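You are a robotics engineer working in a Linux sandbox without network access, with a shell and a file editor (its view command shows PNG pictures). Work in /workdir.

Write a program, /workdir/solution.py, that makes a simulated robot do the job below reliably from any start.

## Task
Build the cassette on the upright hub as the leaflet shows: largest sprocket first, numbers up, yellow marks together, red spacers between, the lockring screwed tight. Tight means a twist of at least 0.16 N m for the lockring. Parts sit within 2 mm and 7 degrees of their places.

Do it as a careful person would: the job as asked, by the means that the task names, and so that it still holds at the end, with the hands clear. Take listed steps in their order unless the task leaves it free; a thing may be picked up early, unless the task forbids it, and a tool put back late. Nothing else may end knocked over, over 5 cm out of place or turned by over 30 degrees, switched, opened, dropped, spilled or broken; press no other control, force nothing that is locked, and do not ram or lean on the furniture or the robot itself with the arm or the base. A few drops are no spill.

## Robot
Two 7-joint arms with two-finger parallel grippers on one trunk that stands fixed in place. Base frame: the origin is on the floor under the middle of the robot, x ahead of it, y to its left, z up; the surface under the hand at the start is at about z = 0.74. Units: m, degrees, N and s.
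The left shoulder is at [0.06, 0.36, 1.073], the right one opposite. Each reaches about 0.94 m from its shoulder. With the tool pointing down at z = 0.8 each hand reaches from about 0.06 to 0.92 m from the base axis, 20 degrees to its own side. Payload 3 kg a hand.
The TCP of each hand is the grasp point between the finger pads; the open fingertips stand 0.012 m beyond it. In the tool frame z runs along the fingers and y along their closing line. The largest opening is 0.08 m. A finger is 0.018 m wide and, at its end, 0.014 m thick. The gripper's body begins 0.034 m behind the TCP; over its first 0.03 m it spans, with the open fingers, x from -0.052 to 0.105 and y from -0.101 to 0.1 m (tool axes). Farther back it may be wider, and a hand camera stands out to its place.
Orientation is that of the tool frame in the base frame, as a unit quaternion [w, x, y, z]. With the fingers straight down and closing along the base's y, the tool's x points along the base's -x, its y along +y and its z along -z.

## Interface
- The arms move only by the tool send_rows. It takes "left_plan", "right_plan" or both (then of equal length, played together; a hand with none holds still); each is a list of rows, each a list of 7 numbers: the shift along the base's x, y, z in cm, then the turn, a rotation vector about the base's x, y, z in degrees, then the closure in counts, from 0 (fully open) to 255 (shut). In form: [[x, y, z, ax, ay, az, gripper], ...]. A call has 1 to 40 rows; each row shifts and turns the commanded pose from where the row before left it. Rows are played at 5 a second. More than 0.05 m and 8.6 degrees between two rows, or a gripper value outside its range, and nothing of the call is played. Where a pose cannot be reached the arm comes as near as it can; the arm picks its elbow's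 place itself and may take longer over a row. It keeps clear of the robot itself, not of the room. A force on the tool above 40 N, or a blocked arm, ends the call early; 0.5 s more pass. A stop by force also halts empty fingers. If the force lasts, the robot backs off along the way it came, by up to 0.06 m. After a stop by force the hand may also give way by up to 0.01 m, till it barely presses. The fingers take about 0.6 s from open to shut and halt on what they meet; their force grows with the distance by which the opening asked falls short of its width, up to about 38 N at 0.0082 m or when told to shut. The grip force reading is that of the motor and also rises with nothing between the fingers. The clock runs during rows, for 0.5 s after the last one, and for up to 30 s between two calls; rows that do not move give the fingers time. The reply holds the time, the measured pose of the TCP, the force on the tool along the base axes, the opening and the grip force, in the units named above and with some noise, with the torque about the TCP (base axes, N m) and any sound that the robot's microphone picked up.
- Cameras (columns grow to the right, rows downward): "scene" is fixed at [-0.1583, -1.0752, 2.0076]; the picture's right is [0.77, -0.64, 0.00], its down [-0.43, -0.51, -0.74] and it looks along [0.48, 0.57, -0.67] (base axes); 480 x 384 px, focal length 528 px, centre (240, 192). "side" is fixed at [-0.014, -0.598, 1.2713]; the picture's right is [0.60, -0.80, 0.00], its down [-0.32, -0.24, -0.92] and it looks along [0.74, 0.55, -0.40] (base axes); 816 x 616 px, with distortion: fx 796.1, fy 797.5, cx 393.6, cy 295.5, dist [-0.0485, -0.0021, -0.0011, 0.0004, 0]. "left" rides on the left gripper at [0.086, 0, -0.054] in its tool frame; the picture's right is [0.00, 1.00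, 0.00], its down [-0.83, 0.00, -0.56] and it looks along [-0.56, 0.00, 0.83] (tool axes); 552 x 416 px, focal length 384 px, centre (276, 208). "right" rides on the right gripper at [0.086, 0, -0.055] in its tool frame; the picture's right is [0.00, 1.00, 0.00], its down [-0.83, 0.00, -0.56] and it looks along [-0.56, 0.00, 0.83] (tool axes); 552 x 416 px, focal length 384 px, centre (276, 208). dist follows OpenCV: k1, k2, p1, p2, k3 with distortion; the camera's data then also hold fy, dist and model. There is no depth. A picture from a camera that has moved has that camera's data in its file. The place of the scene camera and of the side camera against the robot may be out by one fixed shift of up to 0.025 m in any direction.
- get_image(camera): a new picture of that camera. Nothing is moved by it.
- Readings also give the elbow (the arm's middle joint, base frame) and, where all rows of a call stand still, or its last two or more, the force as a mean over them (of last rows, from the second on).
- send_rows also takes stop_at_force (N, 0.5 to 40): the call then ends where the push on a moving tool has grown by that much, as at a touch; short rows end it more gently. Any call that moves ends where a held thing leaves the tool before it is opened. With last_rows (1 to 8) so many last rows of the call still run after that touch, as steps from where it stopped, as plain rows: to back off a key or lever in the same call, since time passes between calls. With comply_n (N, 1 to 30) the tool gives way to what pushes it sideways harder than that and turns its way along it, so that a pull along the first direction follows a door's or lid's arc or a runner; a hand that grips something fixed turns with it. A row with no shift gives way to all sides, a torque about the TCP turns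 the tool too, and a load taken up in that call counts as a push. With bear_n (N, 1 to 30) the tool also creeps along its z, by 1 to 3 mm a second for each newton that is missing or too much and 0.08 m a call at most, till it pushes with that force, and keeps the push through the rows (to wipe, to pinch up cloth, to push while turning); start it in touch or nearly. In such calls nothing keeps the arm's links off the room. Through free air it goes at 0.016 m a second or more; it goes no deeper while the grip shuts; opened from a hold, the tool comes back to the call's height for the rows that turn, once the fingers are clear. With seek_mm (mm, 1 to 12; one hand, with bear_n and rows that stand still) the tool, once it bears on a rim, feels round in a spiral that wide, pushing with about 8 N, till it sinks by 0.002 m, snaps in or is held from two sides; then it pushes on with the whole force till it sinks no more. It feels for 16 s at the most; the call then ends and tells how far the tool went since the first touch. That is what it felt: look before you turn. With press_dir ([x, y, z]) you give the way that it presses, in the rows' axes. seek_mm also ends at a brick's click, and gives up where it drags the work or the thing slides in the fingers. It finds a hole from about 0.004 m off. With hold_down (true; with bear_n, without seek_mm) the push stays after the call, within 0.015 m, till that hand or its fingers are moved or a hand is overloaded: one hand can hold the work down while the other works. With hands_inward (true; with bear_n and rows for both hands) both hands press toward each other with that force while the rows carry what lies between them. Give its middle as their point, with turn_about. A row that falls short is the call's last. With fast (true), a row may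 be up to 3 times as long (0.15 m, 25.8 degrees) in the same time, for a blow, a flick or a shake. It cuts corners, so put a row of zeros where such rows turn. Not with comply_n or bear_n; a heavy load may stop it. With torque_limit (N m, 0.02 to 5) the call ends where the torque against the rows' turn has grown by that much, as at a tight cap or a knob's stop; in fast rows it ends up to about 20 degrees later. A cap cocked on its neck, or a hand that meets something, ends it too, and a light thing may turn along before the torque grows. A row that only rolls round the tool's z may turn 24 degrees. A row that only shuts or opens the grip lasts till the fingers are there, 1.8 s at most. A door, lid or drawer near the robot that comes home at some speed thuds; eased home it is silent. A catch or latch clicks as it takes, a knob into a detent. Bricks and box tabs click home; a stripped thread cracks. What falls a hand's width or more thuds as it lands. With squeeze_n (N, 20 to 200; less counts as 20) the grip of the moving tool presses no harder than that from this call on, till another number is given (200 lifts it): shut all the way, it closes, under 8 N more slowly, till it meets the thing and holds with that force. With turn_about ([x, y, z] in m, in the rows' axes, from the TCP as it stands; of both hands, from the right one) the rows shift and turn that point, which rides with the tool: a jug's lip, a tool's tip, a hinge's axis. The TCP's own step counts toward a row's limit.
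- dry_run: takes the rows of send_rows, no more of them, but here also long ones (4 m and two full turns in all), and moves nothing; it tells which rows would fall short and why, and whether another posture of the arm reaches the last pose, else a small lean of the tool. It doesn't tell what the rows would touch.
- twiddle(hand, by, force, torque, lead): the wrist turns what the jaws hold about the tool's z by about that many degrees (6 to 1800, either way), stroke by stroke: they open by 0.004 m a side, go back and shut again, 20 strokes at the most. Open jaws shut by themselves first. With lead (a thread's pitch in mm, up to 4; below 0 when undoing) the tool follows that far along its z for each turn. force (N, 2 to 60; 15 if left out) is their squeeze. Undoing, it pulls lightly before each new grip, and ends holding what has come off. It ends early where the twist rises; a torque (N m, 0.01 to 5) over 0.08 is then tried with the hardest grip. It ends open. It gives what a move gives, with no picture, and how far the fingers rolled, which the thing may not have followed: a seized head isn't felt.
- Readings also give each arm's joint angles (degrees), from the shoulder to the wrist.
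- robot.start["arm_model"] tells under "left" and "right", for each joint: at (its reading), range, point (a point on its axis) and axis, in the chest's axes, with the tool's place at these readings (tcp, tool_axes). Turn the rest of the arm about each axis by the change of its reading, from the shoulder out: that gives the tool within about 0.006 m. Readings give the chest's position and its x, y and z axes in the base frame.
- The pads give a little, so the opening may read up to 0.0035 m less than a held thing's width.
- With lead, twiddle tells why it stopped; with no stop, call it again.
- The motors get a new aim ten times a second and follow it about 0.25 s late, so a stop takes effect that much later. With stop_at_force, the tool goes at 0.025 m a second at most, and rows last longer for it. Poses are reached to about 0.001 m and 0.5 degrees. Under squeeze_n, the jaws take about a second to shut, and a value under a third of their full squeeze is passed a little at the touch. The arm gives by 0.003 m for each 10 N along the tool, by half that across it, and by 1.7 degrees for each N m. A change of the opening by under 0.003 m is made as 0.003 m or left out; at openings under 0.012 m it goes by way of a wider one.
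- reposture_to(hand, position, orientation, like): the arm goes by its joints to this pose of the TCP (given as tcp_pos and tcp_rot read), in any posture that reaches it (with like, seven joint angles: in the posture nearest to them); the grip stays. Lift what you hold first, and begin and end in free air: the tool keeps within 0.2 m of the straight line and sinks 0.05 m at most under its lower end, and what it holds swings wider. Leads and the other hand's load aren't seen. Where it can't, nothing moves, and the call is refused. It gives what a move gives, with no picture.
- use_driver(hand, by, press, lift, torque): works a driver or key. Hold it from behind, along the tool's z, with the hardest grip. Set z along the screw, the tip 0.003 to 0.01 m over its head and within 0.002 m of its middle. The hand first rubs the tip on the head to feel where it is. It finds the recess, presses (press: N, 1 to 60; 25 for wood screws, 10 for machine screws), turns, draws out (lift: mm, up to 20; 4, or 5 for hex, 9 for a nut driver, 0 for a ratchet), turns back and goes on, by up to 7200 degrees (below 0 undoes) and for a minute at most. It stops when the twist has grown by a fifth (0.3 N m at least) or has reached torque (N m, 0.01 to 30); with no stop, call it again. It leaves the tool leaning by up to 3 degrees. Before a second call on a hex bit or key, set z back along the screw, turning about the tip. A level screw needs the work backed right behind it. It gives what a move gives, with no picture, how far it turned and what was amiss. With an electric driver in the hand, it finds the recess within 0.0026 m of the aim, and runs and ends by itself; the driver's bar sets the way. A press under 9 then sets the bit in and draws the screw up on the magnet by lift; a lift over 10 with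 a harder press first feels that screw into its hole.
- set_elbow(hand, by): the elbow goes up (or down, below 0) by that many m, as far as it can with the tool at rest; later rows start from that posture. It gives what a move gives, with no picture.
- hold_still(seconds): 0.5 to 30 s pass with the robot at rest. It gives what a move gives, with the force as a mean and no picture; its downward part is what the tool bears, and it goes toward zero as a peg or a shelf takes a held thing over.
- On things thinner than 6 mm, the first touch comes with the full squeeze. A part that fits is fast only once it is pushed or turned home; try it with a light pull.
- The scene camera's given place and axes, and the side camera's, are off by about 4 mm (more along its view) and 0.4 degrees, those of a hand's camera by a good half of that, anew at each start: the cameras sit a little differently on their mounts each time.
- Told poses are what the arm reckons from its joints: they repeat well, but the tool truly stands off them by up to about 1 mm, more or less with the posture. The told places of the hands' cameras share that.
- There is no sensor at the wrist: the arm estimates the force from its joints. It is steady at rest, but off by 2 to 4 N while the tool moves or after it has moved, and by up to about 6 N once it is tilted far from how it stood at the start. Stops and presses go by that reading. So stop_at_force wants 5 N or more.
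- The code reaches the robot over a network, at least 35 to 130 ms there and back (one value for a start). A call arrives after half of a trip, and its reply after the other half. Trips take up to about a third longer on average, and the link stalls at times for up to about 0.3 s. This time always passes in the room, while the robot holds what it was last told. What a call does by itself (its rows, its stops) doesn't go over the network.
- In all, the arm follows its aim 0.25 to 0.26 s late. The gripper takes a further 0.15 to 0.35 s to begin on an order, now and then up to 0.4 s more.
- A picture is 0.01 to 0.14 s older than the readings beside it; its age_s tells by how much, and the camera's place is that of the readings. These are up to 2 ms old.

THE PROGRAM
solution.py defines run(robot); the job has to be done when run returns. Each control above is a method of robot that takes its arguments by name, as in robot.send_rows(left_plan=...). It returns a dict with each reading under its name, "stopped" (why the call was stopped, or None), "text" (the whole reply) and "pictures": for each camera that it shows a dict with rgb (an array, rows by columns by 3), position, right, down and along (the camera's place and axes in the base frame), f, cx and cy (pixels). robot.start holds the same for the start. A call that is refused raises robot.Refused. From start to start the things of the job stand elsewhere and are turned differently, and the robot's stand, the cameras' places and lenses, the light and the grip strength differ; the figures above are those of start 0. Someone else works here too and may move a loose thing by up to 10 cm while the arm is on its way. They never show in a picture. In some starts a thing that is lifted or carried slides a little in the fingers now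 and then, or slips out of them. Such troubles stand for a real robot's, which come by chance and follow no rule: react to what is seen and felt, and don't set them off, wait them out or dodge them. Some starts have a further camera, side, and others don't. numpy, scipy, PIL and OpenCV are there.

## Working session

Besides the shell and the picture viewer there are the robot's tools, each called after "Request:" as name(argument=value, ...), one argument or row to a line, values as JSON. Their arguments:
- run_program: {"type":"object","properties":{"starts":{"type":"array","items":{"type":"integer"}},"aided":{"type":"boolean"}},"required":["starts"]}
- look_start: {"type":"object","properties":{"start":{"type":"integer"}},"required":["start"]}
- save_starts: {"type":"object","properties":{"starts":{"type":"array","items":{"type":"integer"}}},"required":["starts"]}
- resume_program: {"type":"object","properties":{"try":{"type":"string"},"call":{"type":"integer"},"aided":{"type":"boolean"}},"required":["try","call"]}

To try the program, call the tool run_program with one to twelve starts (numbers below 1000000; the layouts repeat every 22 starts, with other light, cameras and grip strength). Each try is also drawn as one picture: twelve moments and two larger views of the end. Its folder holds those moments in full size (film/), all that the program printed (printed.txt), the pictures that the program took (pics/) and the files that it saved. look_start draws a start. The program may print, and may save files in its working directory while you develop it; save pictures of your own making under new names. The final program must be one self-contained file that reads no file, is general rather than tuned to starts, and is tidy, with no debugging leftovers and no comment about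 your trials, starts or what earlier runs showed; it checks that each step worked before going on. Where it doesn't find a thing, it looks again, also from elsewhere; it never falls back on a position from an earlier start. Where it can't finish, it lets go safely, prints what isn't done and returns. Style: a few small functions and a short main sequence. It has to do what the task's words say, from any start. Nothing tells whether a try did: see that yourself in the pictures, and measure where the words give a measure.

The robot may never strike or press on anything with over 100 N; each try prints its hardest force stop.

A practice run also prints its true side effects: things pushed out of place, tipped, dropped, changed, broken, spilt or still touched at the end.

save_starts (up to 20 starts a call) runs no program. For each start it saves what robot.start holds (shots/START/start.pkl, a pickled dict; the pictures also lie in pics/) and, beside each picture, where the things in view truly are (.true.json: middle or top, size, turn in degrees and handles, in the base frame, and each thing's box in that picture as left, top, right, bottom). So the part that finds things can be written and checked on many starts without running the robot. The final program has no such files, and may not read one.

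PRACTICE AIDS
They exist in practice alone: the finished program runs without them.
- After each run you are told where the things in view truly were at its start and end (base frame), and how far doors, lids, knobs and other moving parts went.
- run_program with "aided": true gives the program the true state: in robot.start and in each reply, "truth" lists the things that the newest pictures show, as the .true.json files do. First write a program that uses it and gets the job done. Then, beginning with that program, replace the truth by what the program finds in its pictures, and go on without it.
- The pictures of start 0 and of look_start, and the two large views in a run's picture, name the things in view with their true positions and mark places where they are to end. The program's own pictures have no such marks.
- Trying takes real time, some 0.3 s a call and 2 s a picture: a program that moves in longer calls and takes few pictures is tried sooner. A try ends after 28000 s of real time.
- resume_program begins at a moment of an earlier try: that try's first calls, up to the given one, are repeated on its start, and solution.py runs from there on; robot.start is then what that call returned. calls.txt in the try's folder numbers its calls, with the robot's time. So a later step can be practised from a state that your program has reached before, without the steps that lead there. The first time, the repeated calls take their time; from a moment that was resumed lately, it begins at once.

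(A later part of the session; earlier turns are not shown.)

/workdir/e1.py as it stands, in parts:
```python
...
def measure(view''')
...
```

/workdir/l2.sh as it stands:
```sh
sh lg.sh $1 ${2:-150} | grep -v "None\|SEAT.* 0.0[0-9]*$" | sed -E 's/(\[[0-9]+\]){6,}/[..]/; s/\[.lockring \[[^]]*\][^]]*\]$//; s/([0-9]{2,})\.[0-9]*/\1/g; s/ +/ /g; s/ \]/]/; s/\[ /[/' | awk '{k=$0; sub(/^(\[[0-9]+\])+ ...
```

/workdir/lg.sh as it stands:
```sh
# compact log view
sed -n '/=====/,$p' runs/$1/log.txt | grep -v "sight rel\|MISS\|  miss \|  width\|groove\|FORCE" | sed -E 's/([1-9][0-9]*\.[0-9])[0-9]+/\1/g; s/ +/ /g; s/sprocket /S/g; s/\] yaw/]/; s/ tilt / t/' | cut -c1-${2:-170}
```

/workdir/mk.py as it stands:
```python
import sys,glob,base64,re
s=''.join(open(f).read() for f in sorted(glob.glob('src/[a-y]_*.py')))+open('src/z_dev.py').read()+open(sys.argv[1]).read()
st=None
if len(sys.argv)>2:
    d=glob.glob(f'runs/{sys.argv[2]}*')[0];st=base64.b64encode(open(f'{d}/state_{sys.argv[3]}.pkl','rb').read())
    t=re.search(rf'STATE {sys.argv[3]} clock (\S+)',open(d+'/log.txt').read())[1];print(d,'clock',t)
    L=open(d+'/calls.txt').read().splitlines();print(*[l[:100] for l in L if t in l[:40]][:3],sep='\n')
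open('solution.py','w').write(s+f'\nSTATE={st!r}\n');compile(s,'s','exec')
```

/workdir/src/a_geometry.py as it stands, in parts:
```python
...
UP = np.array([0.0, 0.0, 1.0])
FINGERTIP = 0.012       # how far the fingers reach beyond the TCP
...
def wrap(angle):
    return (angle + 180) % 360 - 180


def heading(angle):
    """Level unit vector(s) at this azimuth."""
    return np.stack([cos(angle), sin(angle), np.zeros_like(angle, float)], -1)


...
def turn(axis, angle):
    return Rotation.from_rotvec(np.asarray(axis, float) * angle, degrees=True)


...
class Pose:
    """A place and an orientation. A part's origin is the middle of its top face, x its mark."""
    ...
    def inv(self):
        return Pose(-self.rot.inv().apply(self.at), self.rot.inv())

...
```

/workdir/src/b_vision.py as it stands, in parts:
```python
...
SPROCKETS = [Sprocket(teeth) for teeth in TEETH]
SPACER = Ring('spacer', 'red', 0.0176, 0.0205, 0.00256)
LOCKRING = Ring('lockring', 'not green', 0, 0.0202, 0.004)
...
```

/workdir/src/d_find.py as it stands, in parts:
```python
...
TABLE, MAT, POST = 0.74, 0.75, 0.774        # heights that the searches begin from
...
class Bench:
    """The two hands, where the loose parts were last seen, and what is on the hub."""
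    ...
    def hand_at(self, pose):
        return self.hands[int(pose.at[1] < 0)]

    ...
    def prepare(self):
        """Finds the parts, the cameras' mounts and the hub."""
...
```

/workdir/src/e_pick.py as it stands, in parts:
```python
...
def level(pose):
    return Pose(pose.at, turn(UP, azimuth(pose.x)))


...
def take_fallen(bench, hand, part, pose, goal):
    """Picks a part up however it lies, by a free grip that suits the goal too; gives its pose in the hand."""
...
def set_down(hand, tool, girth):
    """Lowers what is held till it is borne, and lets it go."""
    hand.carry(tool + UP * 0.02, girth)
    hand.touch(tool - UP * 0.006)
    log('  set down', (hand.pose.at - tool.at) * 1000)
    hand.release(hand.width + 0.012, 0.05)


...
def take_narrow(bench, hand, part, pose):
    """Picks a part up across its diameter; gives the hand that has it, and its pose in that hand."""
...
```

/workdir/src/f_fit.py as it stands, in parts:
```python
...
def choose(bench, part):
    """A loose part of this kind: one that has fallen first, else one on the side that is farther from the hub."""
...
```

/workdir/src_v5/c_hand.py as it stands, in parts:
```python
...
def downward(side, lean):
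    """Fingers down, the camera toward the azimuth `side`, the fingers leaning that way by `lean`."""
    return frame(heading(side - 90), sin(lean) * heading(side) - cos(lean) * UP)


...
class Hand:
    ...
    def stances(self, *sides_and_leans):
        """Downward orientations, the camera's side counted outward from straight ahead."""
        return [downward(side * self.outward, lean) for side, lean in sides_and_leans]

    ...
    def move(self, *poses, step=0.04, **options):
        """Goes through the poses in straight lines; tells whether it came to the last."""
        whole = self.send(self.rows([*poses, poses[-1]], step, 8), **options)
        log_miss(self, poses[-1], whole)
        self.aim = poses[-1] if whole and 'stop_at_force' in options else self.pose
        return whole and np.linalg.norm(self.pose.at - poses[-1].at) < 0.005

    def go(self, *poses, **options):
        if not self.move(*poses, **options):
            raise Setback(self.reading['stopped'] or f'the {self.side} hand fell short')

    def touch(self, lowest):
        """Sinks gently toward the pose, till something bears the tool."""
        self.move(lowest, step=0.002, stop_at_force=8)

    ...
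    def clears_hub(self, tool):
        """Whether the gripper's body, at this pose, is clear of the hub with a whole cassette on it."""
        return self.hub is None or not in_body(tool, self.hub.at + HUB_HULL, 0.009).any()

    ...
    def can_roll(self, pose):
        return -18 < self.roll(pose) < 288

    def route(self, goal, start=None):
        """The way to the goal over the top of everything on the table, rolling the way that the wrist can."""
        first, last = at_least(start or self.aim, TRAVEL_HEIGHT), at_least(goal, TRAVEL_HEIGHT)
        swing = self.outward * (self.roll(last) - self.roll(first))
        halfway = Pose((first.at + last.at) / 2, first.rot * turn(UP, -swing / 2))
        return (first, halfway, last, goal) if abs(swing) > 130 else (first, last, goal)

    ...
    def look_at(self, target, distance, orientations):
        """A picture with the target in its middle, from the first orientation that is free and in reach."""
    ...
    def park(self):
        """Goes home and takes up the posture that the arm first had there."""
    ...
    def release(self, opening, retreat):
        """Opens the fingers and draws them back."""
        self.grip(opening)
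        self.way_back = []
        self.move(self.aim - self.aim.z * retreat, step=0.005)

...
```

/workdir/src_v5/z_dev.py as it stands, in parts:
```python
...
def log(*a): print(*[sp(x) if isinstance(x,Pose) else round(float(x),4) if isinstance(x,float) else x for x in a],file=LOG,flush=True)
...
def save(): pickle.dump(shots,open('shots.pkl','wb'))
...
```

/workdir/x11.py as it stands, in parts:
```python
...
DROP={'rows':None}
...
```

```bash
cd /workdir; awk '/===== sprocket 22/{exit} /=====/{f=1} f' runs/043_start9/log.txt | sed -E 's/(\[[0-9]+\]){6,}/[..]/; s/ +/ /g' | cut -c1-150 | grep -v "MISS\|sight rel" | tail -62
```

```text
 miss [-0.32 0.23 0.51]
 gripped 0.0403
 reached [-0.38 -0.16 -4.81] yaw 0.1 tilt 0.2@-123 release -0.0293
[50]SEAT spacer [-0.25 -0.65 -2.05] yaw 1.8 tilt 18.7 -16 0.94
===== sprocket 26 [ 876.54 -359.12 776.26] yaw 175.0 tilt 0.6@162
[51]inspect sprocket 26 [ 875.71 -358.62 775.79] yaw 175.0 tilt 0.2@104 1.0 [135.95]
[52]inspect sprocket 26 [ 882.42 -359.17 774.54] yaw 175.7 tilt 24.6@-3 1.0 [144.66]
 width 0.0014
 mark off 0.8982 True
 reached [-0.4 -0.16 -2.19] yaw -0.0 tilt 0.7@-13 release -0.0162
 right t=423.5 [708.7 34.6 890.9] F[1.4, 0.9, 2.3] w0.0014 SEEK [-0.0014, 0.0, -0.0075] stopped in row 5 (right hand): it sank and bears again, or is 
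 reached [ 1.73 1.12 -1.96] yaw -1.3 tilt 9.0@4 release -0.0162
 right t=433.7 [708.9 33. 889.9] F[1.4, 1.0, 2.6] w0.0014 SEEK [-0.001, -0.0017, -0.0081] stopped in row 5 (right hand): it sank and bears again, or i
 reached [ 1.4 1.03 -2.05] yaw 0.2 tilt 9.8@5 release -0.0162
 reached [ 0.17 0.17 -6.43] yaw -0.3 tilt 0.1@-22 release -0.0162
[65]SEAT sprocket 26 [-0.14 0.12 -0.59] yaw 0.7 tilt 0.1 -43 0.85
===== spacer [ 651.08 -247.23 777.76] yaw -87.8 tilt 0.1@-179
grip spacer side 0 lean 6.0
[66]take spacer [ 651.01 -245.72 777.86] yaw -177.8 tilt 0.9@173 0.725
 miss [-0. -0.35 -0.01]
 gripped 0.0403
 reached [-0.01 -0.03 -5.41] yaw -0.1 tilt 0.6@-97 release -0.0246
[69]SEAT spacer [-0.19 -0.22 -0.82] yaw 0.0 tilt 1.5 -125 0.94
===== sprocket 24 [ 872.62 -199.59 775.89] yaw 173.3 tilt 0.6@125
[70]inspect sprocket 24 [ 872.51 -198.91 775.81] yaw 173.3 tilt 0.2@115 1.0 [154.24]
[71]inspect sprocket 24 [ 879.35 -200.15 774.6 ] yaw 173.9 tilt 26.7@-7 1.0 [127.86]
 width 0.0014
 mark off -0.9412 True
 reached [ 0.25 -0.09 -6.43] yaw -0.1 tilt 0.3@-124 release -0.012
[76]SEAT sprocket 24 [-0.44 -0.17 -0.62] yaw -0.4 tilt 0.2 -14 0.82
===== spacer [ 653.92 -320.77 778.57] yaw 92.2 tilt 0.7@70
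grip spacer side 0 lean 6.0
[77]take spacer [ 652.71 -320.51 777.81] yaw -177.8 tilt 1.2@169 0.725
 miss [0.2 0.24 0.73]
 gripped 0.0403
 right t=611.4 [748. -26.8 926.7] F[1.6, -1.7, 1.8] w0.0 stopped in row 13 (right hand): the held thing left the tool
SETBACK stopped in row 13 (right hand): the held thing left the tool; the commanded pose is now the measured one
[..]survey missing [] ['lockring [605.8 -58.78 748.41] yaw -0.0 tilt 2.6@-104', 'spacer [738.97 -69.99 744.5 ] yaw -131.5 tilt 1.1@105']
[86]SEAT spacer [-25.73 -12.65 17.99] yaw -0.7 tilt 14.5 159 0.05
===== spacer [738.97 -69.99 744.5 ] yaw -131.5 tilt 1.1@105
[87]inspect spacer [739.23 -69.36 742.85] yaw -0.0 tilt 1.6@23 1.0 
fallen grip [738.58 -70.93 749.96] yaw -111.8 tilt 172.0@68 hits 0 26
 right t=679.1 [738.2 -70.9 753.4] F[-0.1, -3.4, 2.9] w0.0529 stopped in row 6 (right hand): FORCE
 miss [-0.38 0.03 3.44]
 gripped 0.037 0.041
SETBACK spacer is not between the fingers
[..]survey missing [] ['lockring [605.63 -59.13 748.37] yaw -0.0 tilt 1.8@-102', 'spacer [740.36 -69.41 743.74] yaw -131.5 tilt 0.9@133']
[96]SEAT spacer [-3.92 3.53 12.07] yaw 0.0 tilt 10.3 -179 0.01
===== spacer [740.36 -69.41 743.74] yaw -131.5 tilt 0.9@133
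[97]inspect spacer [740.49 -69.42 743.03] yaw 0.0 tilt 1.3@0 1.0 
fallen grip [739.82 -70.97 750.13] yaw -112.5 tilt 172.0@68 hits 0 22
 miss [0.78 0.27 3.27]
 gripped 0.0373 0.041
SETBACK spacer is not between the fingers
[..]survey missing [] ['lockring [605.6 -58.81 748.4 ] yaw -0.0 tilt 2.5@-115', 'spacer [741.66 -71.19 743.76] yaw -132.2 tilt 0.7@101']
[106]SEAT spacer [16.99 9.95 14.04] yaw -0.5 tilt 20.4 -157 0.04
===== spacer [741.66 -71.19 743.76] yaw -132.2 tilt 0.7@101
[107]inspect spacer [741.8 -70.96 743.11] yaw 0.0 tilt 1.2@-11 1.0 
fallen grip [741.6 -70.09 751.06] yaw -78.5 tilt 164.0@101 hits 0 36
 miss [0.2 0.09 3.14]
 gripped 0.0373 0.041
GAVE UP spacer spacer is not between the fingers
```

```bash
cd /workdir; cat > l3.sh <<'EOF'
# only what follows drops
sh l2.sh $1 130 | awk '/DROP|left the tool/{f=1} /=====/{h=$0} f{print} /SEAT/{ if (f && $NF>0.5 && ($5+0)<2) f=0 }' | grep -v "^grip\|^SETBACK dropped" | sed -E 's/\[\.\.\]survey missing (\[[^]]*\]).*/miss \1/' | cut -c1-110
EOF
sh l3.sh 043_start10 | head -120
```

```text
DROP right [764 84 912] 0.2 t165@1
miss []
===== spacer [735 -24 744] 108 t0.1@173
[95]inspect spacer [736 -24 743] 0.0 t2.1@-14 0.9917 
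fallen grip [735 -25 750] -126 t172@54 hits 0 61
 gripped 0.0 0.041
SETBACK spacer is not between the fingers
miss []
===== spacer [738 -22 743] 108 t0.5@-166
[107]inspect spacer [736 -24 743] 0.0 t0.8@-10 1.0 
fallen grip [735 -25 750] -122 t172@57 hits 5 59
 gripped 0.0 0.041
SETBACK spacer is not between the fingers
miss []
===== spacer [738 -22 744] 108 t1.0@176
[119]inspect spacer [736 -24 743] -0.0 t2.8@4 1.0 
fallen grip [736 -26 750] -86 t172@94 hits 0 57
 gripped 0.0 0.041
GAVE UP spacer spacer is not between the fingers
===== S20 [710 -143 775] 144 t0.4@-77
[120]inspect S20 [707 -144 775] 144 t0.2@129 0.9962 [134]
 mark off 1.8 True
 reached [-0.36 -0.46 -0.67] -0.0 t0.3@-1 release -0.0063
 reached [-0.12 0.33 -6.1] 0.1 t0.2@131 release -0.0063
[127]SEAT S20 [-0.08 -0.29 9.4] 0.4 t9.1 2 0.84
 pressed 0.0861
[128]SEAT S20 [-0.18 -0.27 0.75] 0.6 t0.6 159 0.48
===== spacer [630 292 779] 88 t1.1@-161
[129]take spacer [629 291 778] 178 t1.5@175 0.7
 gripped 0.0403
 reached [0.42 0.19 -4.8] 0.2 t0.6@116 release -0.0164
[132]SEAT spacer [-0.29 0.17 -0.45] -0.4 t1.1 -154 0.94
DROP left [731 413 815] -11 t179@84
miss ['S18']
 suspect S18 [730 424 777] 164 t33@99
[145]inspect S18 [729 424 773] 164 t33@99 1.0 [96]
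[146]SEAT S18 [-0.73 6.3 18] -5.2 t20 117 0.31
===== S18 [729 424 773] 164 t33@99
[147]inspect S18 [730 424 774] 164 t33@99 1.0 [102]
fallen grip [730 424 782] 99 t180@0 hits 0 0
 gripped 0.0773 0.0779
 set down [-0.04 0.15 -6.2]
[148]inspect S18 [616 104 742] -114 t0.3@-85 0.9965 [98]
[149]take S18 [616 104 742] -114 t0.2@100 0.9944
 gripped 0.0763
 left t=1330 [616 104 758] F[-0.2, 0.4, 0.6] w0.0668 stopped in row 2 (left hand): the held thing left the too
SETBACK stopped in row 2 (left hand): the held thing left the tool; the commanded pose is now the measured one
miss []
[160]SEAT S18 [-2. -0.45 23] 2.8 t19 160 0.26
===== S18 [621 90 743] -120 t0.2@-68
[161]inspect S18 [619 89 742] -120 t0.1@-70 1.0 [98]
[162]take S18 [619 89 742] -120 t0.3@81 1.0
 gripped 0.077
 reached [-0.02 0.14 -6.0] 0.1 t0.2@-10 release -0.0176
[165]SEAT S18 [0.76 0.04 1.7] 0.2 t0.3 -155 0.54
DROP right [730 -118 840] 7.0 t168@6
miss ['S16']
 suspect S16 [722 -184 767] 158 t24@-65
[218]inspect S16 [722 -184 766] 158 t24@-65 1.0 [90]
[219]SEAT S16 [-1.0 5.2 2.4] -0.4 t11 92 0.4
===== S16 [722 -184 766] 158 t24@-65
[220]inspect S16 [722 -184 766] 158 t24@-65 1.0 [89]
fallen grip [721 -184 774] -64 t180@-0 hits 0 0
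 gripped 0.0693 0.0699
 set down [0.49 -0.77 -4.9]
[221]inspect S16 [613 105 742] 41 t0.2@64 1.0 [83]
fallen grip [613 105 750] 154 t180@0 hits 0 0
 gripped 0.0689 0.0699
 set down [0.02 0.02 0.72]
[222]inspect S16 [613 105 741] 67 t0.0@51 1.0 [81]
fallen grip [613 105 749] -174 t180@0 hits 0 0
 gripped 0.0696 0.0699
 set down [1.0 1.8 0.39]
[223]inspect S16 [613 107 742] 62 t0.1@157 1.0 [86]
fallen grip [616 106 750] -23 t164@-23 hits 0 0
 gripped 0.0686 0.0699
 set down [-0.64 0.32 -5.2]
SETBACK S16 does not come to lie flat
miss []
[234]SEAT S16 [-0.65 5.0 3.3] -0.7 t9.6 93 0.38
===== S16 [614 110 746] -89 t0.6@-123
[235]inspect S16 [610 107 743] -89 t0.3@-40 0.9883 [97]
[236]take S16 [610 107 742] -90 t0.2@58 1.0
 left t=2154 [611 107 754] F[2.5, 0.8, 1.7] w0.0745 stopped in row 1 (left hand): the force on the tool passed
 gripped 0.0
SETBACK S16 is not between the fingers
miss []
[247]SEAT S16 [-0.97 5.2 2.4] -0.4 t11 92 0.44
===== S16 [603 95 744] -89 t0.1@-150
[248]inspect S16 [601 94 742] -88 t0.3@-17 0.9922 [98]
[249]take S16 [601 94 742] -89 t0.2@58 1.0
 gripped 0.0686
 reached [0.46 0.66 -5.5] 0.1 t0.4@5 release -0.016
[252]SEAT S16 [0.22 -0.68 4.0] 0.1 t4.8 102 0.33
 pressed -0.0739
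[253]SEAT S16 [0.94 -0.68 4.9] 0.3 t5.2 108 0.35
 pressed 0.0261
[254]SEAT S16 [0.52 -0.51 4.9] 0.0 t5.6 102 0.34
 pressed -0.0739
[255]SEAT S16 [1.1 -0.86 3.4] -0.1 t2.8 173 0.31
 pressed -0.1739
GAVE UP S16 S16 does not lie on its seat
===== spacer [753 -8.5 744] 107 t1.0@-178
[256]inspect spacer [751 -10 743] 0.0 t0.7@-81 1.0 
fallen grip [750 -10 752] -148 t148@32 hits 0 65
SETBACK stopped in row 18 (right hand): the force on the tool changed by as much as was asked; the commanded p
miss []
===== spacer [753 -8.8 745] -63 t0.9@-161
[268]inspect spacer [751 -10 743] -0.0 t0.5@10 1.0 
fallen grip [751 -9.8 751] -79 t164@100 hits 6 16
 gripped 0.0371 0.041
SETBACK spacer is not between the fingers
miss []
===== spacer [753 -9.1 744] -62 t0.8@167
[280]inspect spacer [752 -10 742] -0.0 t0.8@-85 1.0 
fallen grip [752 -9.5 750] -84 t164@95 hits 6 10
 gripped 0.0371 0.041
SETBACK spacer is not between the fingers
miss []
===== spacer [753 -7.2 744] 107 t0.8@-178
```

```bash
cd /workdir; sh l3.sh 043_start12 | head -130
```

```text
DROP right [766 34 926] -0.0 t174@2
miss []
===== spacer [845 -234 753] 118 t0.0@22
[119]inspect spacer [845 -234 753] -0.0 t2.1@-108 0.9667 
fallen grip [844 -235 760] -152 t172@27 hits 0 0
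 gripped 0.0405 0.041
 set down [1.0 -0.41 -2.3]
[120]inspect spacer [613 -26 743] 0.0 t1.8@-36 1.0 
fallen grip [613 -26 750] -125 t180@0 hits 0 0
 gripped 0.04 0.041
 set down [1.6 -0.43 -0.04]
[121]inspect spacer [613 -25 743] 0.0 t2.3@-24 1.0 
fallen grip [613 -25 750] 178 t180@0 hits 0 0
 right t=1095 [613 -25 752] F[-0.4, -0.2, 0.7] w0.0491 stopped in row 1 (right hand): the force on the tool pa
 gripped 0.0402 0.041
 set down [0.49 0.54 0.29]
[122]inspect spacer [613 -24 743] 0.0 t1.5@-21 1.0 
fallen grip [611 -25 750] 24 t172@24 hits 0 0
 right t=1135 [611 -24 753] F[0.6, 0.9, 0.0] w0.0388 stopped in row 1 (right hand): the force on the tool pass
 gripped 0.0374 0.041
SETBACK spacer is not between the fingers
miss []
===== spacer [613 -25 743] 92 t0.1@-20
[132]inspect spacer [614 -23 743] 0.0 t2.2@-30 1.0 
fallen grip [612 -22 750] 149 t172@-30 hits 0 0
 gripped 0.0374 0.041
SETBACK spacer is not between the fingers
miss []
===== spacer [615 -24 742] 93 t0.2@-132
[142]inspect spacer [616 -23 743] 0.0 t1.8@-33 1.0 
fallen grip [617 -23 751] -10 t156@-11 hits 0 0
 gripped 0.0 0.041
GAVE UP spacer spacer is not between the fingers
===== S20 [736 -211 776] 147 t0.2@156
[143]inspect S20 [737 -210 776] 147 t0.1@28 1.0 [114]
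 mark off -1.2 True
 reached [0.07 -0.59 -5.8] -0.1 t0.1@4 release -0.0063
[148]SEAT S20 [-0.46 -0.2 -0.43] -0.7 t0.4 -55 0.74
DROP left [727 221 865] -3.0 t179@107
miss ['S18', 'S14']
 suspect S18 [724 247 769] 166 t25@34
[163]inspect S18 [725 247 768] 166 t25@34 0.9944 [164]
 suspect S14 [738 237 790] 125 t38@-44
[164]inspect S14 [734 254 779] -8.2 t41@38 0.3438 [0.]
 suspect S14 [733 265 784] -174 t54@66
[168]inspect S14 [716 255 775] 1.0 t27@140 0.4435 [0.]
 suspect S14 [703 234 767] -9.9 t44@41
[172]inspect S14 [718 258 753] -3.9 t8.0@79 0.2867 [0.]
[176]SEAT S18 [-5.8 1.5 11] 3.2 t15 159 0.32
===== S18 [725 247 768] 166 t25@34
[177]inspect S18 [725 247 768] 166 t25@34 0.9944 [159]
fallen grip [725 247 776] 34 t180@0 hits 0 0
 gripped 0.0766 0.0779
 set down [0.2 -0.02 -5.6]
[178]inspect S18 [609 52 741] -48 t0.1@-164 1.0 [61]
[179]take S18 [609 52 742] -48 t0.3@21 1.0
 gripped 0.0
SETBACK S18 is not between the fingers
miss ['S14']
 suspect S14 [706 233 773] 148 t43@39
[188]inspect S14 [705 233 773] 148 t43@40 0.9764 [152]
[189]SEAT S18 [1.2 4.9 23] -7.7 t21 105 0.32
===== S18 [611 52 744] -48 t0.4@-27
[190]inspect S18 [609 52 741] -48 t0.1@3 1.0 [56]
[191]take S18 [609 52 742] -48 t0.3@23 1.0
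 gripped 0.0769
 left t=1834 [609 52 877] F[-1.3, -1.8, -2.4] w0.0214 stopped in row 4 (left hand): the held thing left the to
SETBACK stopped in row 4 (left hand): the held thing left the tool; the commanded pose is now the measured one
miss ['S14']
 suspect S14 [706 233 774] 148 t43@40
[200]inspect S14 [705 233 773] 148 t43@40 0.9843 [152]
[201]SEAT S18 [-1.7 -0.33 22] 1.9 t17 158 0.39
===== S18 [619 60 745] -51 t0.4@-36
[202]inspect S18 [616 60 742] -51 t0.2@37 1.0 [68]
[203]take S18 [616 60 742] -51 t0.4@24 1.0
 gripped 0.0771
 left t=1935 [615 59 863] F[-1.5, -1.9, -1.5] w0.0111 stopped in row 3 (left hand): the held thing left the to
GAVE UP S18 stopped in row 3 (left hand): the held thing left the tool; the commanded pose is now the measured
===== spacer [634 -19 745] 97 t0.8@-115
[204]inspect spacer [633 -19 743] 0.0 t2.5@-21 1.0 
fallen grip [634 -18 751] -155 t164@24 hits 0 0
 gripped 0.04 0.041
DROP right [619 -25 808] -155 t163@25
miss ['S14']
 suspect S14 [706 233 774] 148 t43@40
[213]inspect S14 [705 233 773] 148 t43@40 0.9528 [146]
[214]SEAT spacer [-0.98 0.19 -4.7] 0.3 t14 1 0.97
DROP right [744 -285 819] -21 t174@-23
miss ['S14']
 suspect S14 [706 233 773] 148 t43@40
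[227]inspect S14 [706 233 773] 148 t43@41 0.9606 [170]
[228]SEAT S16 [0.84 3.2 19] 5.7 t14 164 0.26
===== S16 [742 -350 777] 147 t0.3@-167
[229]inspect S16 [740 -349 776] 147 t0.1@116 1.0 [67]
[230]take S16 [740 -349 776] 147 t0.1@112 1.0
 gripped 0.0692
 reached [-0.05 0.2 -3.3] 0.5 t0.1@10 release -0.0146
 reached [0.19 -0.66 -6.4] -0.5 t0.3@-113 release -0.0146
[236]SEAT S16 [0.03 -0.03 -2.2] -1.3 t0.4 -43 0.75
DROP left [658 103 879] -159 t179@100
miss []
[280]SEAT S14 [4.8 -0.5 -3.1] 12 t3.4 5 0.21
===== S14 [654 150 757] 131 t0.5@87
[281]inspect S14 [648 149 752] 132 t1.2@112 1.0 [119]
[282]take S14 [648 150 752] 132 t0.9@106 1.0
 gripped 0.0608
 reached [0.06 0.6 -2.4] -0.1 t0.2@-133 release -0.0134
 left t=2713 [765 32 908] F[0.8, -2.2, 0.5] w0.0608 SEEK [-0.0007, 0.0001, -0.0024] stopped in row 5 (left han
 reached [0.46 0.5 -2.9] 0.6 t8.5@44 release -0.0134
 left t=2723 [767 34 906] F[0.0, -2.8, 0.1] w0.0608 SEEK [0.0001, 0.0005, -0.0044] stopped in row 5 (left hand
 reached [-0.04 0.1 -5.0] -0.2 t14@52 release -0.0134
 left t=2726 [767 35 911] F[-0.3, -0.1, -2.3] w0.0608 an: row 2 (row 2: the arm is stretched; short by 0.002 m
SETBACK the left hand fell short
[293][294] left t=2730 [766 37 942] F[1.8, 0.4, -1.7] w0.0608 an: row 2 (row 2: the arm is stretched; short by
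GAVE UP S14 the left arm cannot change its posture: it found no way there; nothing moved
===== spacer [621 -26 744] 94 t0.7@-87
[295]inspect spacer [620 -25 743] 0.0 t3.1@-34 1.0 
fallen grip [620 -25 750] -123 t180@0 hits 0 0
 gripped 0.0403 0.041
DROP right [612 -25 773] 179 t179@-146
miss []
===== spacer [611 -27 742] 92 t0.5@-22
[305]inspect spacer [612 -25 743] 0.0 t2.4@-24 1.0 
fallen grip [610 -27 752] -136 t140@44 hits 0 0
 gripped 0.0 0.041
SETBACK spacer is not between the fingers
miss []
===== spacer [610 -26 742] 92 t0.3@13
[315]inspect spacer [611 -25 743] 0.0 t1.9@-62 1.0 
fallen grip [611 -25 751] -151 t164@-152 hits 0 0
```

```bash
cd /workdir; cat > x12.py <<'EOF'

def where(hand,part,pose):
    view=hand.look_at(pose.at,.17,hand.stances((0,22),(0,34),(180,0)))
    return measure(view,part,[Pose(pose.at)],reach=.06,play=.002)[0]
def run(robot):
    b=Bench(robot)
    try:
        b.prepare()
        for k,part in enumerate((SPACER,SPROCKETS[7])):
            pose=choose(b,part);hand=b.hand_at(pose)
            hand,hold=take_narrow(b,hand,part,pose)
            y=hand.hub.at[1]
            home=np.array([.62,y,TABLE+part.thickness])
            set_down(hand,Pose(home,level(hand.pose@hold).rot)@hold.inv(),part.radius)
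            pose=Pose(home)
            for mode,lean in (('closed',16),('closed',36),('one',16),('one',36),('press',16),('press',36),('closed',-20),('one',-20),('press',-20)):
                pose=where(hand,part,pose)
                way=1 if pose.at[1]<y else -1          # drag along y, towards the middle
                fingers=-90*way
                for side in ((fingers,) if lean>0 else (fingers+180,)):
                    side_used=side
                    rot=downward(side,lean)
                # choose the reachable of radial/tangential
                if not hand.can_roll(Pose(pose.at,rot)) or not hand.clears_hub(Pose(pose.at+UP*.01,rot)):
                    rot=downward(0 if lean>0 else 180,lean);kind='sideways'
                else: kind='backwards'
                hand.opening={'closed':0,'one':part.radius-.0138+.012,'press':.03}[mode]
                off={'closed':0,'one':hand.opening/2+.007,'press':0}[mode]
                at=np.r_[pose.at[:2],TABLE+(part.thickness if mode=='press' else 0)]
                tool=Pose(at,rot)@Pose([.009*np.sign(lean),off,-FINGERTIP])
                try:
                    hand.go(*hand.route(tool+UP*.05));hand.go(tool+UP*.008,step=.02);hand.touch(tool-UP*.005)
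                    z=hand.pose.at[2]-tool.at[2]
                    if mode=='press': ok=hand.move(hand.aim,hand.aim,hand.aim,hand.aim+[0,.04*way,0],step=.004,bear_n=5,press_dir=[0,0,-1])
                    else: ok=hand.move(hand.aim+[0,.04*way,0],step=.004)
                    f=hand.reading[hand.side+'_wrist_force']
                    hand.move(hand.aim+UP*.05)
                    new=where(hand,part,pose+[0,.02*way,0])
                    log('EXP',part.name,mode,lean,kind,'z',z*1000,ok,f,'moved',(new.at-pose.at)*1000*[1,way,1]);pose=new
                except Setback as e: log('EXP',mode,lean,'fail',e)
            if part is SPACER:
                pose=where(hand,part,pose);hold=take_fallen(b,hand,part,pose,pose);hand.go(*hand.route(Pose([.6,y+.12*hand.outward,.83],hand.aim.rot)));hand.release(.06,.02)
            hand.park()
        log('END')
    finally: save()
EOF
python mk.py x12.py
```

```text
(no output)
```

Request:
run_program(
  starts=[0],
)

```text
start 0: the program crashed; ended at 444 s after 264 calls; force stops 1, the hardest at 40 N; side effects: none; picture: runs/044_start0/film.png
truly, at the start (base frame, m): cassette sprocket middle [0.845, 0.318, 0.775], turned -73.0 degrees; cassette sprocket middle [0.832, 0.158, 0.775], turned -73.0 degrees; cassette sprocket middle [0.722, 0.355, 0.775], turned -93.0 degrees; cassette sprocket middle [0.714, 0.25, 0.775], turned -109.0 degrees; cassette sprocket middle [0.706, 0.138, 0.775], turned -126.0 degrees; spacer ring middle [0.624, 0.357, 0.775], turned -94.0 degrees; spacer ring middle [0.618, 0.282, 0.775], turned -94.0 degrees; spacer ring middle [0.613, 0.208, 0.775], turned -94.0 degrees; spacer ring middle [0.607, 0.133, 0.775], turned -94.0 degrees; cassette sprocket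 middle [0.817, -0.209, 0.775], turned -99.0 degrees; cassette sprocket middle [0.816, -0.369, 0.775], turned -97.0 degrees; cassette sprocket middle [0.686, -0.218, 0.775], turned -122.0 degrees; cassette sprocket middle [0.691, -0.358, 0.775], turned -122.0 degrees; spacer ring middle [0.595, -0.175, 0.775], turned -90.0 degrees; spacer ring middle [0.594, -0.25, 0.775], turned -90.0 degrees; spacer ring middle [0.593, -0.325, 0.775], turned -90.0 degrees
truly, at the end (base frame, m): cassette sprocket middle [0.845, 0.318, 0.775], turned -73.0 degrees; cassette sprocket middle [0.832, 0.158, 0.775], turned -73.0 degrees; cassette sprocket middle [0.722, 0.355, 0.775], turned -93.0 degrees; cassette sprocket middle [0.714, 0.25, 0.775], turned -109.0 degrees; cassette sprocket middle [0.706, 0.138, 0.775], turned -126.0 degrees; spacer ring middle [0.624, 0.357, 0.775], turned -94.0 degrees; spacer ring middle [0.633, -0.008, 0.741], turned -58.0 degrees; spacer ring middle [0.613, 0.208, 0.775], turned -94.0 degrees; spacer ring middle [0.607, 0.133, 0.775], turned -94.0 degrees; cassette sprocket middle [0.817, -0.209, 0.775], turned -99.0 degrees; cassette sprocket middle [0.816, -0.369, 0.775], turned -97.0 degrees; cassette sprocket middle [0.686, -0.218, 0.775], turned -122.0 degrees; cassette sprocket middle [0.691, -0.358, 0.775], turned -122.0 degrees; spacer ring middle [0.595, -0.175, 0.775], turned -90.0 degrees; spacer ring middle [0.594, -0.25, 0.775], turned -90.0 degrees; spacer ring middle [0.593, -0.325, 0.775], turned -90.0 degrees
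Traceback (most recent call last):
  File "solution.py", line 1409, in run
    pose=where(hand,part,pose);hold=take_fallen(b,hand,part,pose,pose);hand.go(*hand.route(Pose([.6,y+.12*hand.outward,.83],hand.aim.rot)));hand.release(.06,.02)
                                    ~~~~~~~~~~~^^^^^^^^^^^^^^^^^^^^^^^
  File "solution.py", line 982, in take_fallen
    raise Setback(f'{part.name} is not between the fingers')
<run_path>.Setback: spacer is not between the fingers
```

```bash
cd /workdir; sed -n '/=====/,$p' runs/044_start0/log.txt | grep -v "FORCE" | sed -E 's/ +/ /g' | cut -c1-170
```

```text
===== spacer [619.72 282.33 778.91] yaw -95.4 tilt 0.8@-55
grip spacer side 0 lean 6.0
[41]take spacer [619. 281.82 778.51] yaw 174.6 tilt 0.2@-2 0.7667
 miss [ 0.2 -0.2 0.53]
 gripped 0.0403
 set down [ 0.18 -0.88 13.45]
[42] left t=250.9 [626. -17.6 765.1] F[-0.6, -1.9, 3.2] w0.0072 stopped in row 4 (left hand): the force on the tool passed its limit at 40 N (the readings are from after 
EXP closed 16 fail stopped in row 4 (left hand): the force on the tool passed its limit at 40 N (the readings are from after the stop); the commanded pose is now the meas
[43] MISS left [-0.66 -0.55 2.1 ] 0.4272 [619.4 -22.6 765.1]
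[44]EXP spacer closed 36 sideways z 10.3017 True [0.9, -0.2, 0.0] moved [ 1.97 6.01 -0.64]
[45] MISS left [ 0.56 -0.86 1.98] 0.5382 [628.1 -33.3 764. ]
[46]EXP spacer one 16 sideways z 10.0841 True [1.1, -2.3, 0.9] moved [-0.92 27.95 -6.74]
[48]EXP spacer one 36 sideways z 0.1017 True [1.0, 0.8, 1.6] moved [ 2.01 28.7 -0.27]
 MISS left [-0.3 0. -2.6] 0.1293 [628.6 22.7 754.1]
[50]EXP spacer press 16 sideways z 0.1241 True [-3.2, -2.9, 4.3] moved [3.17 8.83 0.1 ]
[52]EXP spacer press 36 sideways z 0.0417 True [0.0, 2.7, 8.0] moved [-0.37 32.39 0.31]
[54]EXP spacer closed -20 sideways z 0.1455 True [-0.3, -0.9, 0.7] moved [ 5.1 34.52 -0.12]
[56]EXP spacer one -20 sideways z -0.0545 True [1.1, 2.4, 3.2] moved [-3.48 33.47 0.5 ]
[58]EXP spacer press -20 sideways z 0.1855 True [-1.3, -2.0, 1.6] moved [ 1.48 27.56 0.13]
[59]fallen grip [629.99 -11.97 752.47] yaw -125.7 tilt 156.0@54 hits 6 0
 MISS left [-0.49 -1.03 2.33] 0.2582 [629.5 -13. 754.8]
 miss [-0.49 -1.03 2.33]
 gripped 0.0372 0.041
```

```bash
cd /workdir; cat > x12.py <<'EOF'

def where(hand,part,pose):
    view=hand.look_at(pose.at,.17,hand.stances((0,22),(0,34),(180,0)))
    return measure(view,part,[Pose(pose.at)],reach=.06,play=.002)[0]
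def drag(hand,part,pose,mode,lean,side,way):
    rot=downward(side,lean)
    hand.opening={'closed':0,'one':part.radius-.0138+.014}[mode]
    off={'closed':0,'one':hand.opening/2+.007}[mode]
    tool=Pose(np.r_[pose.at[:2],TABLE],rot)@Pose([.009*np.sign(lean),off,-FINGERTIP])
    try:
        hand.go(*hand.route(tool+UP*.05));hand.go(tool+UP*.014,step=.02);hand.touch(tool-UP*.005)
        z=hand.pose.at[2]-tool.at[2]
        ok=hand.move(hand.aim+heading(way)*.04,step=.004)
        f=hand.reading[hand.side+'_wrist_force']
        hand.move(hand.aim+UP*.05)
        new=where(hand,part,pose+heading(way)*.02)
        log('EXP',part.name,mode,lean,'rel',wrap(way-side),'z',z*1000,ok,f,'moved',turn(UP,-way).apply(new.at-pose.at)*1000);return new
    except Setback as e: log('EXP',mode,lean,'fail',e);return where(hand,part,pose)
def run(robot):
    b=Bench(robot)
    try:
        b.prepare()
        hand,hold=take_narrow(b,b.nearest,LOCKRING,choose(b,LOCKRING))
        hand.go(*hand.route(Pose([.66,.3*hand.outward,.81],downward(0,0))));hand.touch(hand.aim-UP*.06);hand.release(.05,.05);hand.park()
        for k,part in enumerate((SPROCKETS[7],SPACER)):
            pose=choose(b,part);hand=b.hands[0]
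            hand,hold=take_narrow(b,hand,part,pose)
            y=hand.hub.at[1]
            home=np.array([.61,y+.03-.06*k,TABLE+part.thickness])
            set_down(hand,Pose(home,level(hand.pose@hold).rot)@hold.inv(),part.radius)
            pose=where(hand,part,Pose(home))
            for mode,lean in (('closed',16),('closed',38),('one',16),('one',38),('closed',-20),('one',-20)):
                pose=drag(hand,part,pose,mode,lean,75 if lean>0 else 250,255 if lean>0 else 250)
                if pose.at[1]<home[1]-.015: pose=drag(hand,part,pose,mode,lean,-15 if lean>0 else 160,75 if lean>0 else 70)
            if k==0:
                for j in range(3): pose=drag(hand,part,pose,'one',-16,180,90) if pose.at[1]<y+.05 else pose
            hand.park()
        log('END')
    finally: save()
EOF
python mk.py x12.py
```

```text
(no output)
```

Request:
run_program(
  starts=[0],
)

```text
start 0: the program crashed; ended at 545 s after 294 calls; force stops 2, the hardest at 40 N; side effects: none; picture: runs/045_start0/film.png
truly, at the start (base frame, m): cassette sprocket middle [0.845, 0.318, 0.775], turned -73.0 degrees; cassette sprocket middle [0.832, 0.158, 0.775], turned -73.0 degrees; cassette sprocket middle [0.722, 0.355, 0.775], turned -93.0 degrees; cassette sprocket middle [0.714, 0.25, 0.775], turned -109.0 degrees; cassette sprocket middle [0.706, 0.138, 0.775], turned -126.0 degrees; spacer ring middle [0.624, 0.357, 0.775], turned -94.0 degrees; spacer ring middle [0.618, 0.282, 0.775], turned -94.0 degrees; spacer ring middle [0.613, 0.208, 0.775], turned -94.0 degrees; spacer ring middle [0.607, 0.133, 0.775], turned -94.0 degrees; cassette sprocket middle [0.817, -0.209, 0.775], turned -99.0 degrees; cassette sprocket middle [0.816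, -0.369, 0.775], turned -97.0 degrees; cassette sprocket middle [0.686, -0.218, 0.775], turned -122.0 degrees; cassette sprocket middle [0.691, -0.358, 0.775], turned -122.0 degrees; spacer ring middle [0.595, -0.175, 0.775], turned -90.0 degrees; spacer ring middle [0.594, -0.25, 0.775], turned -90.0 degrees; spacer ring middle [0.593, -0.325, 0.775], turned -90.0 degrees
truly, at the end (base frame, m): cassette sprocket middle [0.858, 0.34, 0.775], turned -78.0 degrees; cassette sprocket middle [0.832, 0.183, 0.775], turned -78.0 degrees; cassette sprocket middle [0.74, 0.388, 0.775], turned -98.0 degrees; cassette sprocket middle [0.723, 0.283, 0.775], turned -114.0 degrees; cassette sprocket middle [0.606, 0.058, 0.741], turned -118.0 degrees; spacer ring middle [0.642, 0.397, 0.775], turned -99.0 degrees; spacer ring middle [0.63, 0.323, 0.775], turned -99.0 degrees; spacer ring middle [0.619, 0.25, 0.775], turned -99.0 degrees; spacer ring middle [0.607, 0.179, 0.775], turned -98.0 degrees; cassette sprocket middle [0.817, -0.209, 0.775], turned -99.0 degrees; cassette sprocket middle [0.816, -0.369, 0.775], turned -97.0 degrees; cassette sprocket middle [0.687, -0.217, 0.775], turned -123.0 degrees; cassette sprocket middle [0.685, -0.354, 0.772], turned -111.0 degrees; spacer ring middle [0.595, -0.175, 0.775], turned -90.0 degrees; spacer ring middle [0.594, -0.25, 0.775], turned -90.0 degrees; spacer ring middle [0.593, -0.325, 0.775], turned -90.0 degrees
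Traceback (most recent call last):
  File "solution.py", line 1394, in run
    hand,hold=take_narrow(b,hand,part,pose)
              ~~~~~~~~~~~^^^^^^^^^^^^^^^^^^
  File "solution.py", line 1083, in take_narrow
    return taker, take_across(taker, part, pose, grip)
                  ~~~~~~~~~~~^^^^^^^^^^^^^^^^^^^^^^^^^
  File "solution.py", line 910, in take_across
    raise Setback(f'{part.name} is not where it was')
<run_path>.Setback: spacer is not where it was
```

```bash
cd /workdir; sed -n '/=====/,$p' runs/045_start0/log.txt | grep "EXP\|set down\|=====" | sed -E 's/ +/ /g' | cut -c1-170
```

```text
===== lockring [633.87 -35.59 748.31] yaw -0.0 tilt 1.4@-115
===== sprocket 14 [704.72 136.45 774.19] yaw 144.5 tilt 0.5@-16
 set down [0.83 0.03 3.49]
[45]EXP sprocket 14 closed 16 rel -180 z 0.2841 True [0.7, 1.3, 1.3] moved [27.69 -0.18 0.44]
[46]EXP sprocket 14 closed 16 rel 90 z 0.3841 True [-2.1, -3.3, -0.1] moved [33.63 -0.75 -0.36]
[47]EXP sprocket 14 closed 38 rel -180 z 0.0029 True [0.9, 1.7, 4.7] moved [26.79 -1.25 -0.08]
[48]EXP sprocket 14 closed 38 rel 90 z 0.0029 True [-0.8, -3.5, 3.8] moved [20.21 1.9 0. ]
[49]EXP sprocket 14 one 16 rel -180 z 0.2841 True [0.5, 0.2, 0.5] moved [25.65 1.97 -0.24]
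[50]EXP sprocket 14 one 16 rel 90 z 0.1841 True [-1.7, -3.1, 0.6] moved [31.64 0.67 -0.15]
[51]EXP sprocket 14 one 38 rel -180 z 0.2029 True [-0.1, 1.1, 1.9] moved [25.43 1.74 0.35]
[52]EXP sprocket 14 one 38 rel 90 z 0.1029 True [-2.5, -1.2, -1.1] moved [32.42 -0.51 -0.29]
[53]EXP sprocket 14 closed -20 rel 0 z 0.3455 True [1.8, -0.3, 2.4] moved [26.98 0.28 0.28]
[54]EXP sprocket 14 one -20 rel 0 z 0.2455 True [0.5, -0.1, 1.5] moved [24.01 1.18 -0.2 ]
[55]EXP sprocket 14 one -20 rel -90 z 0.0455 True [-1.3, -0.7, -0.1] moved [27.45 1.08 -0.08]
[56]EXP sprocket 14 one -16 rel -90 z 0.2841 True [-2.4, -4.8, 2.2] moved [26.72 -0.72 -0.19]
[57]EXP sprocket 14 one -16 rel -90 z -0.0159 True [-3.0, -6.6, 1.3] moved [26.6 1.03 0.56]
===== spacer [619.56 282.16 778.84] yaw 86.7 tilt 0.7@41
```

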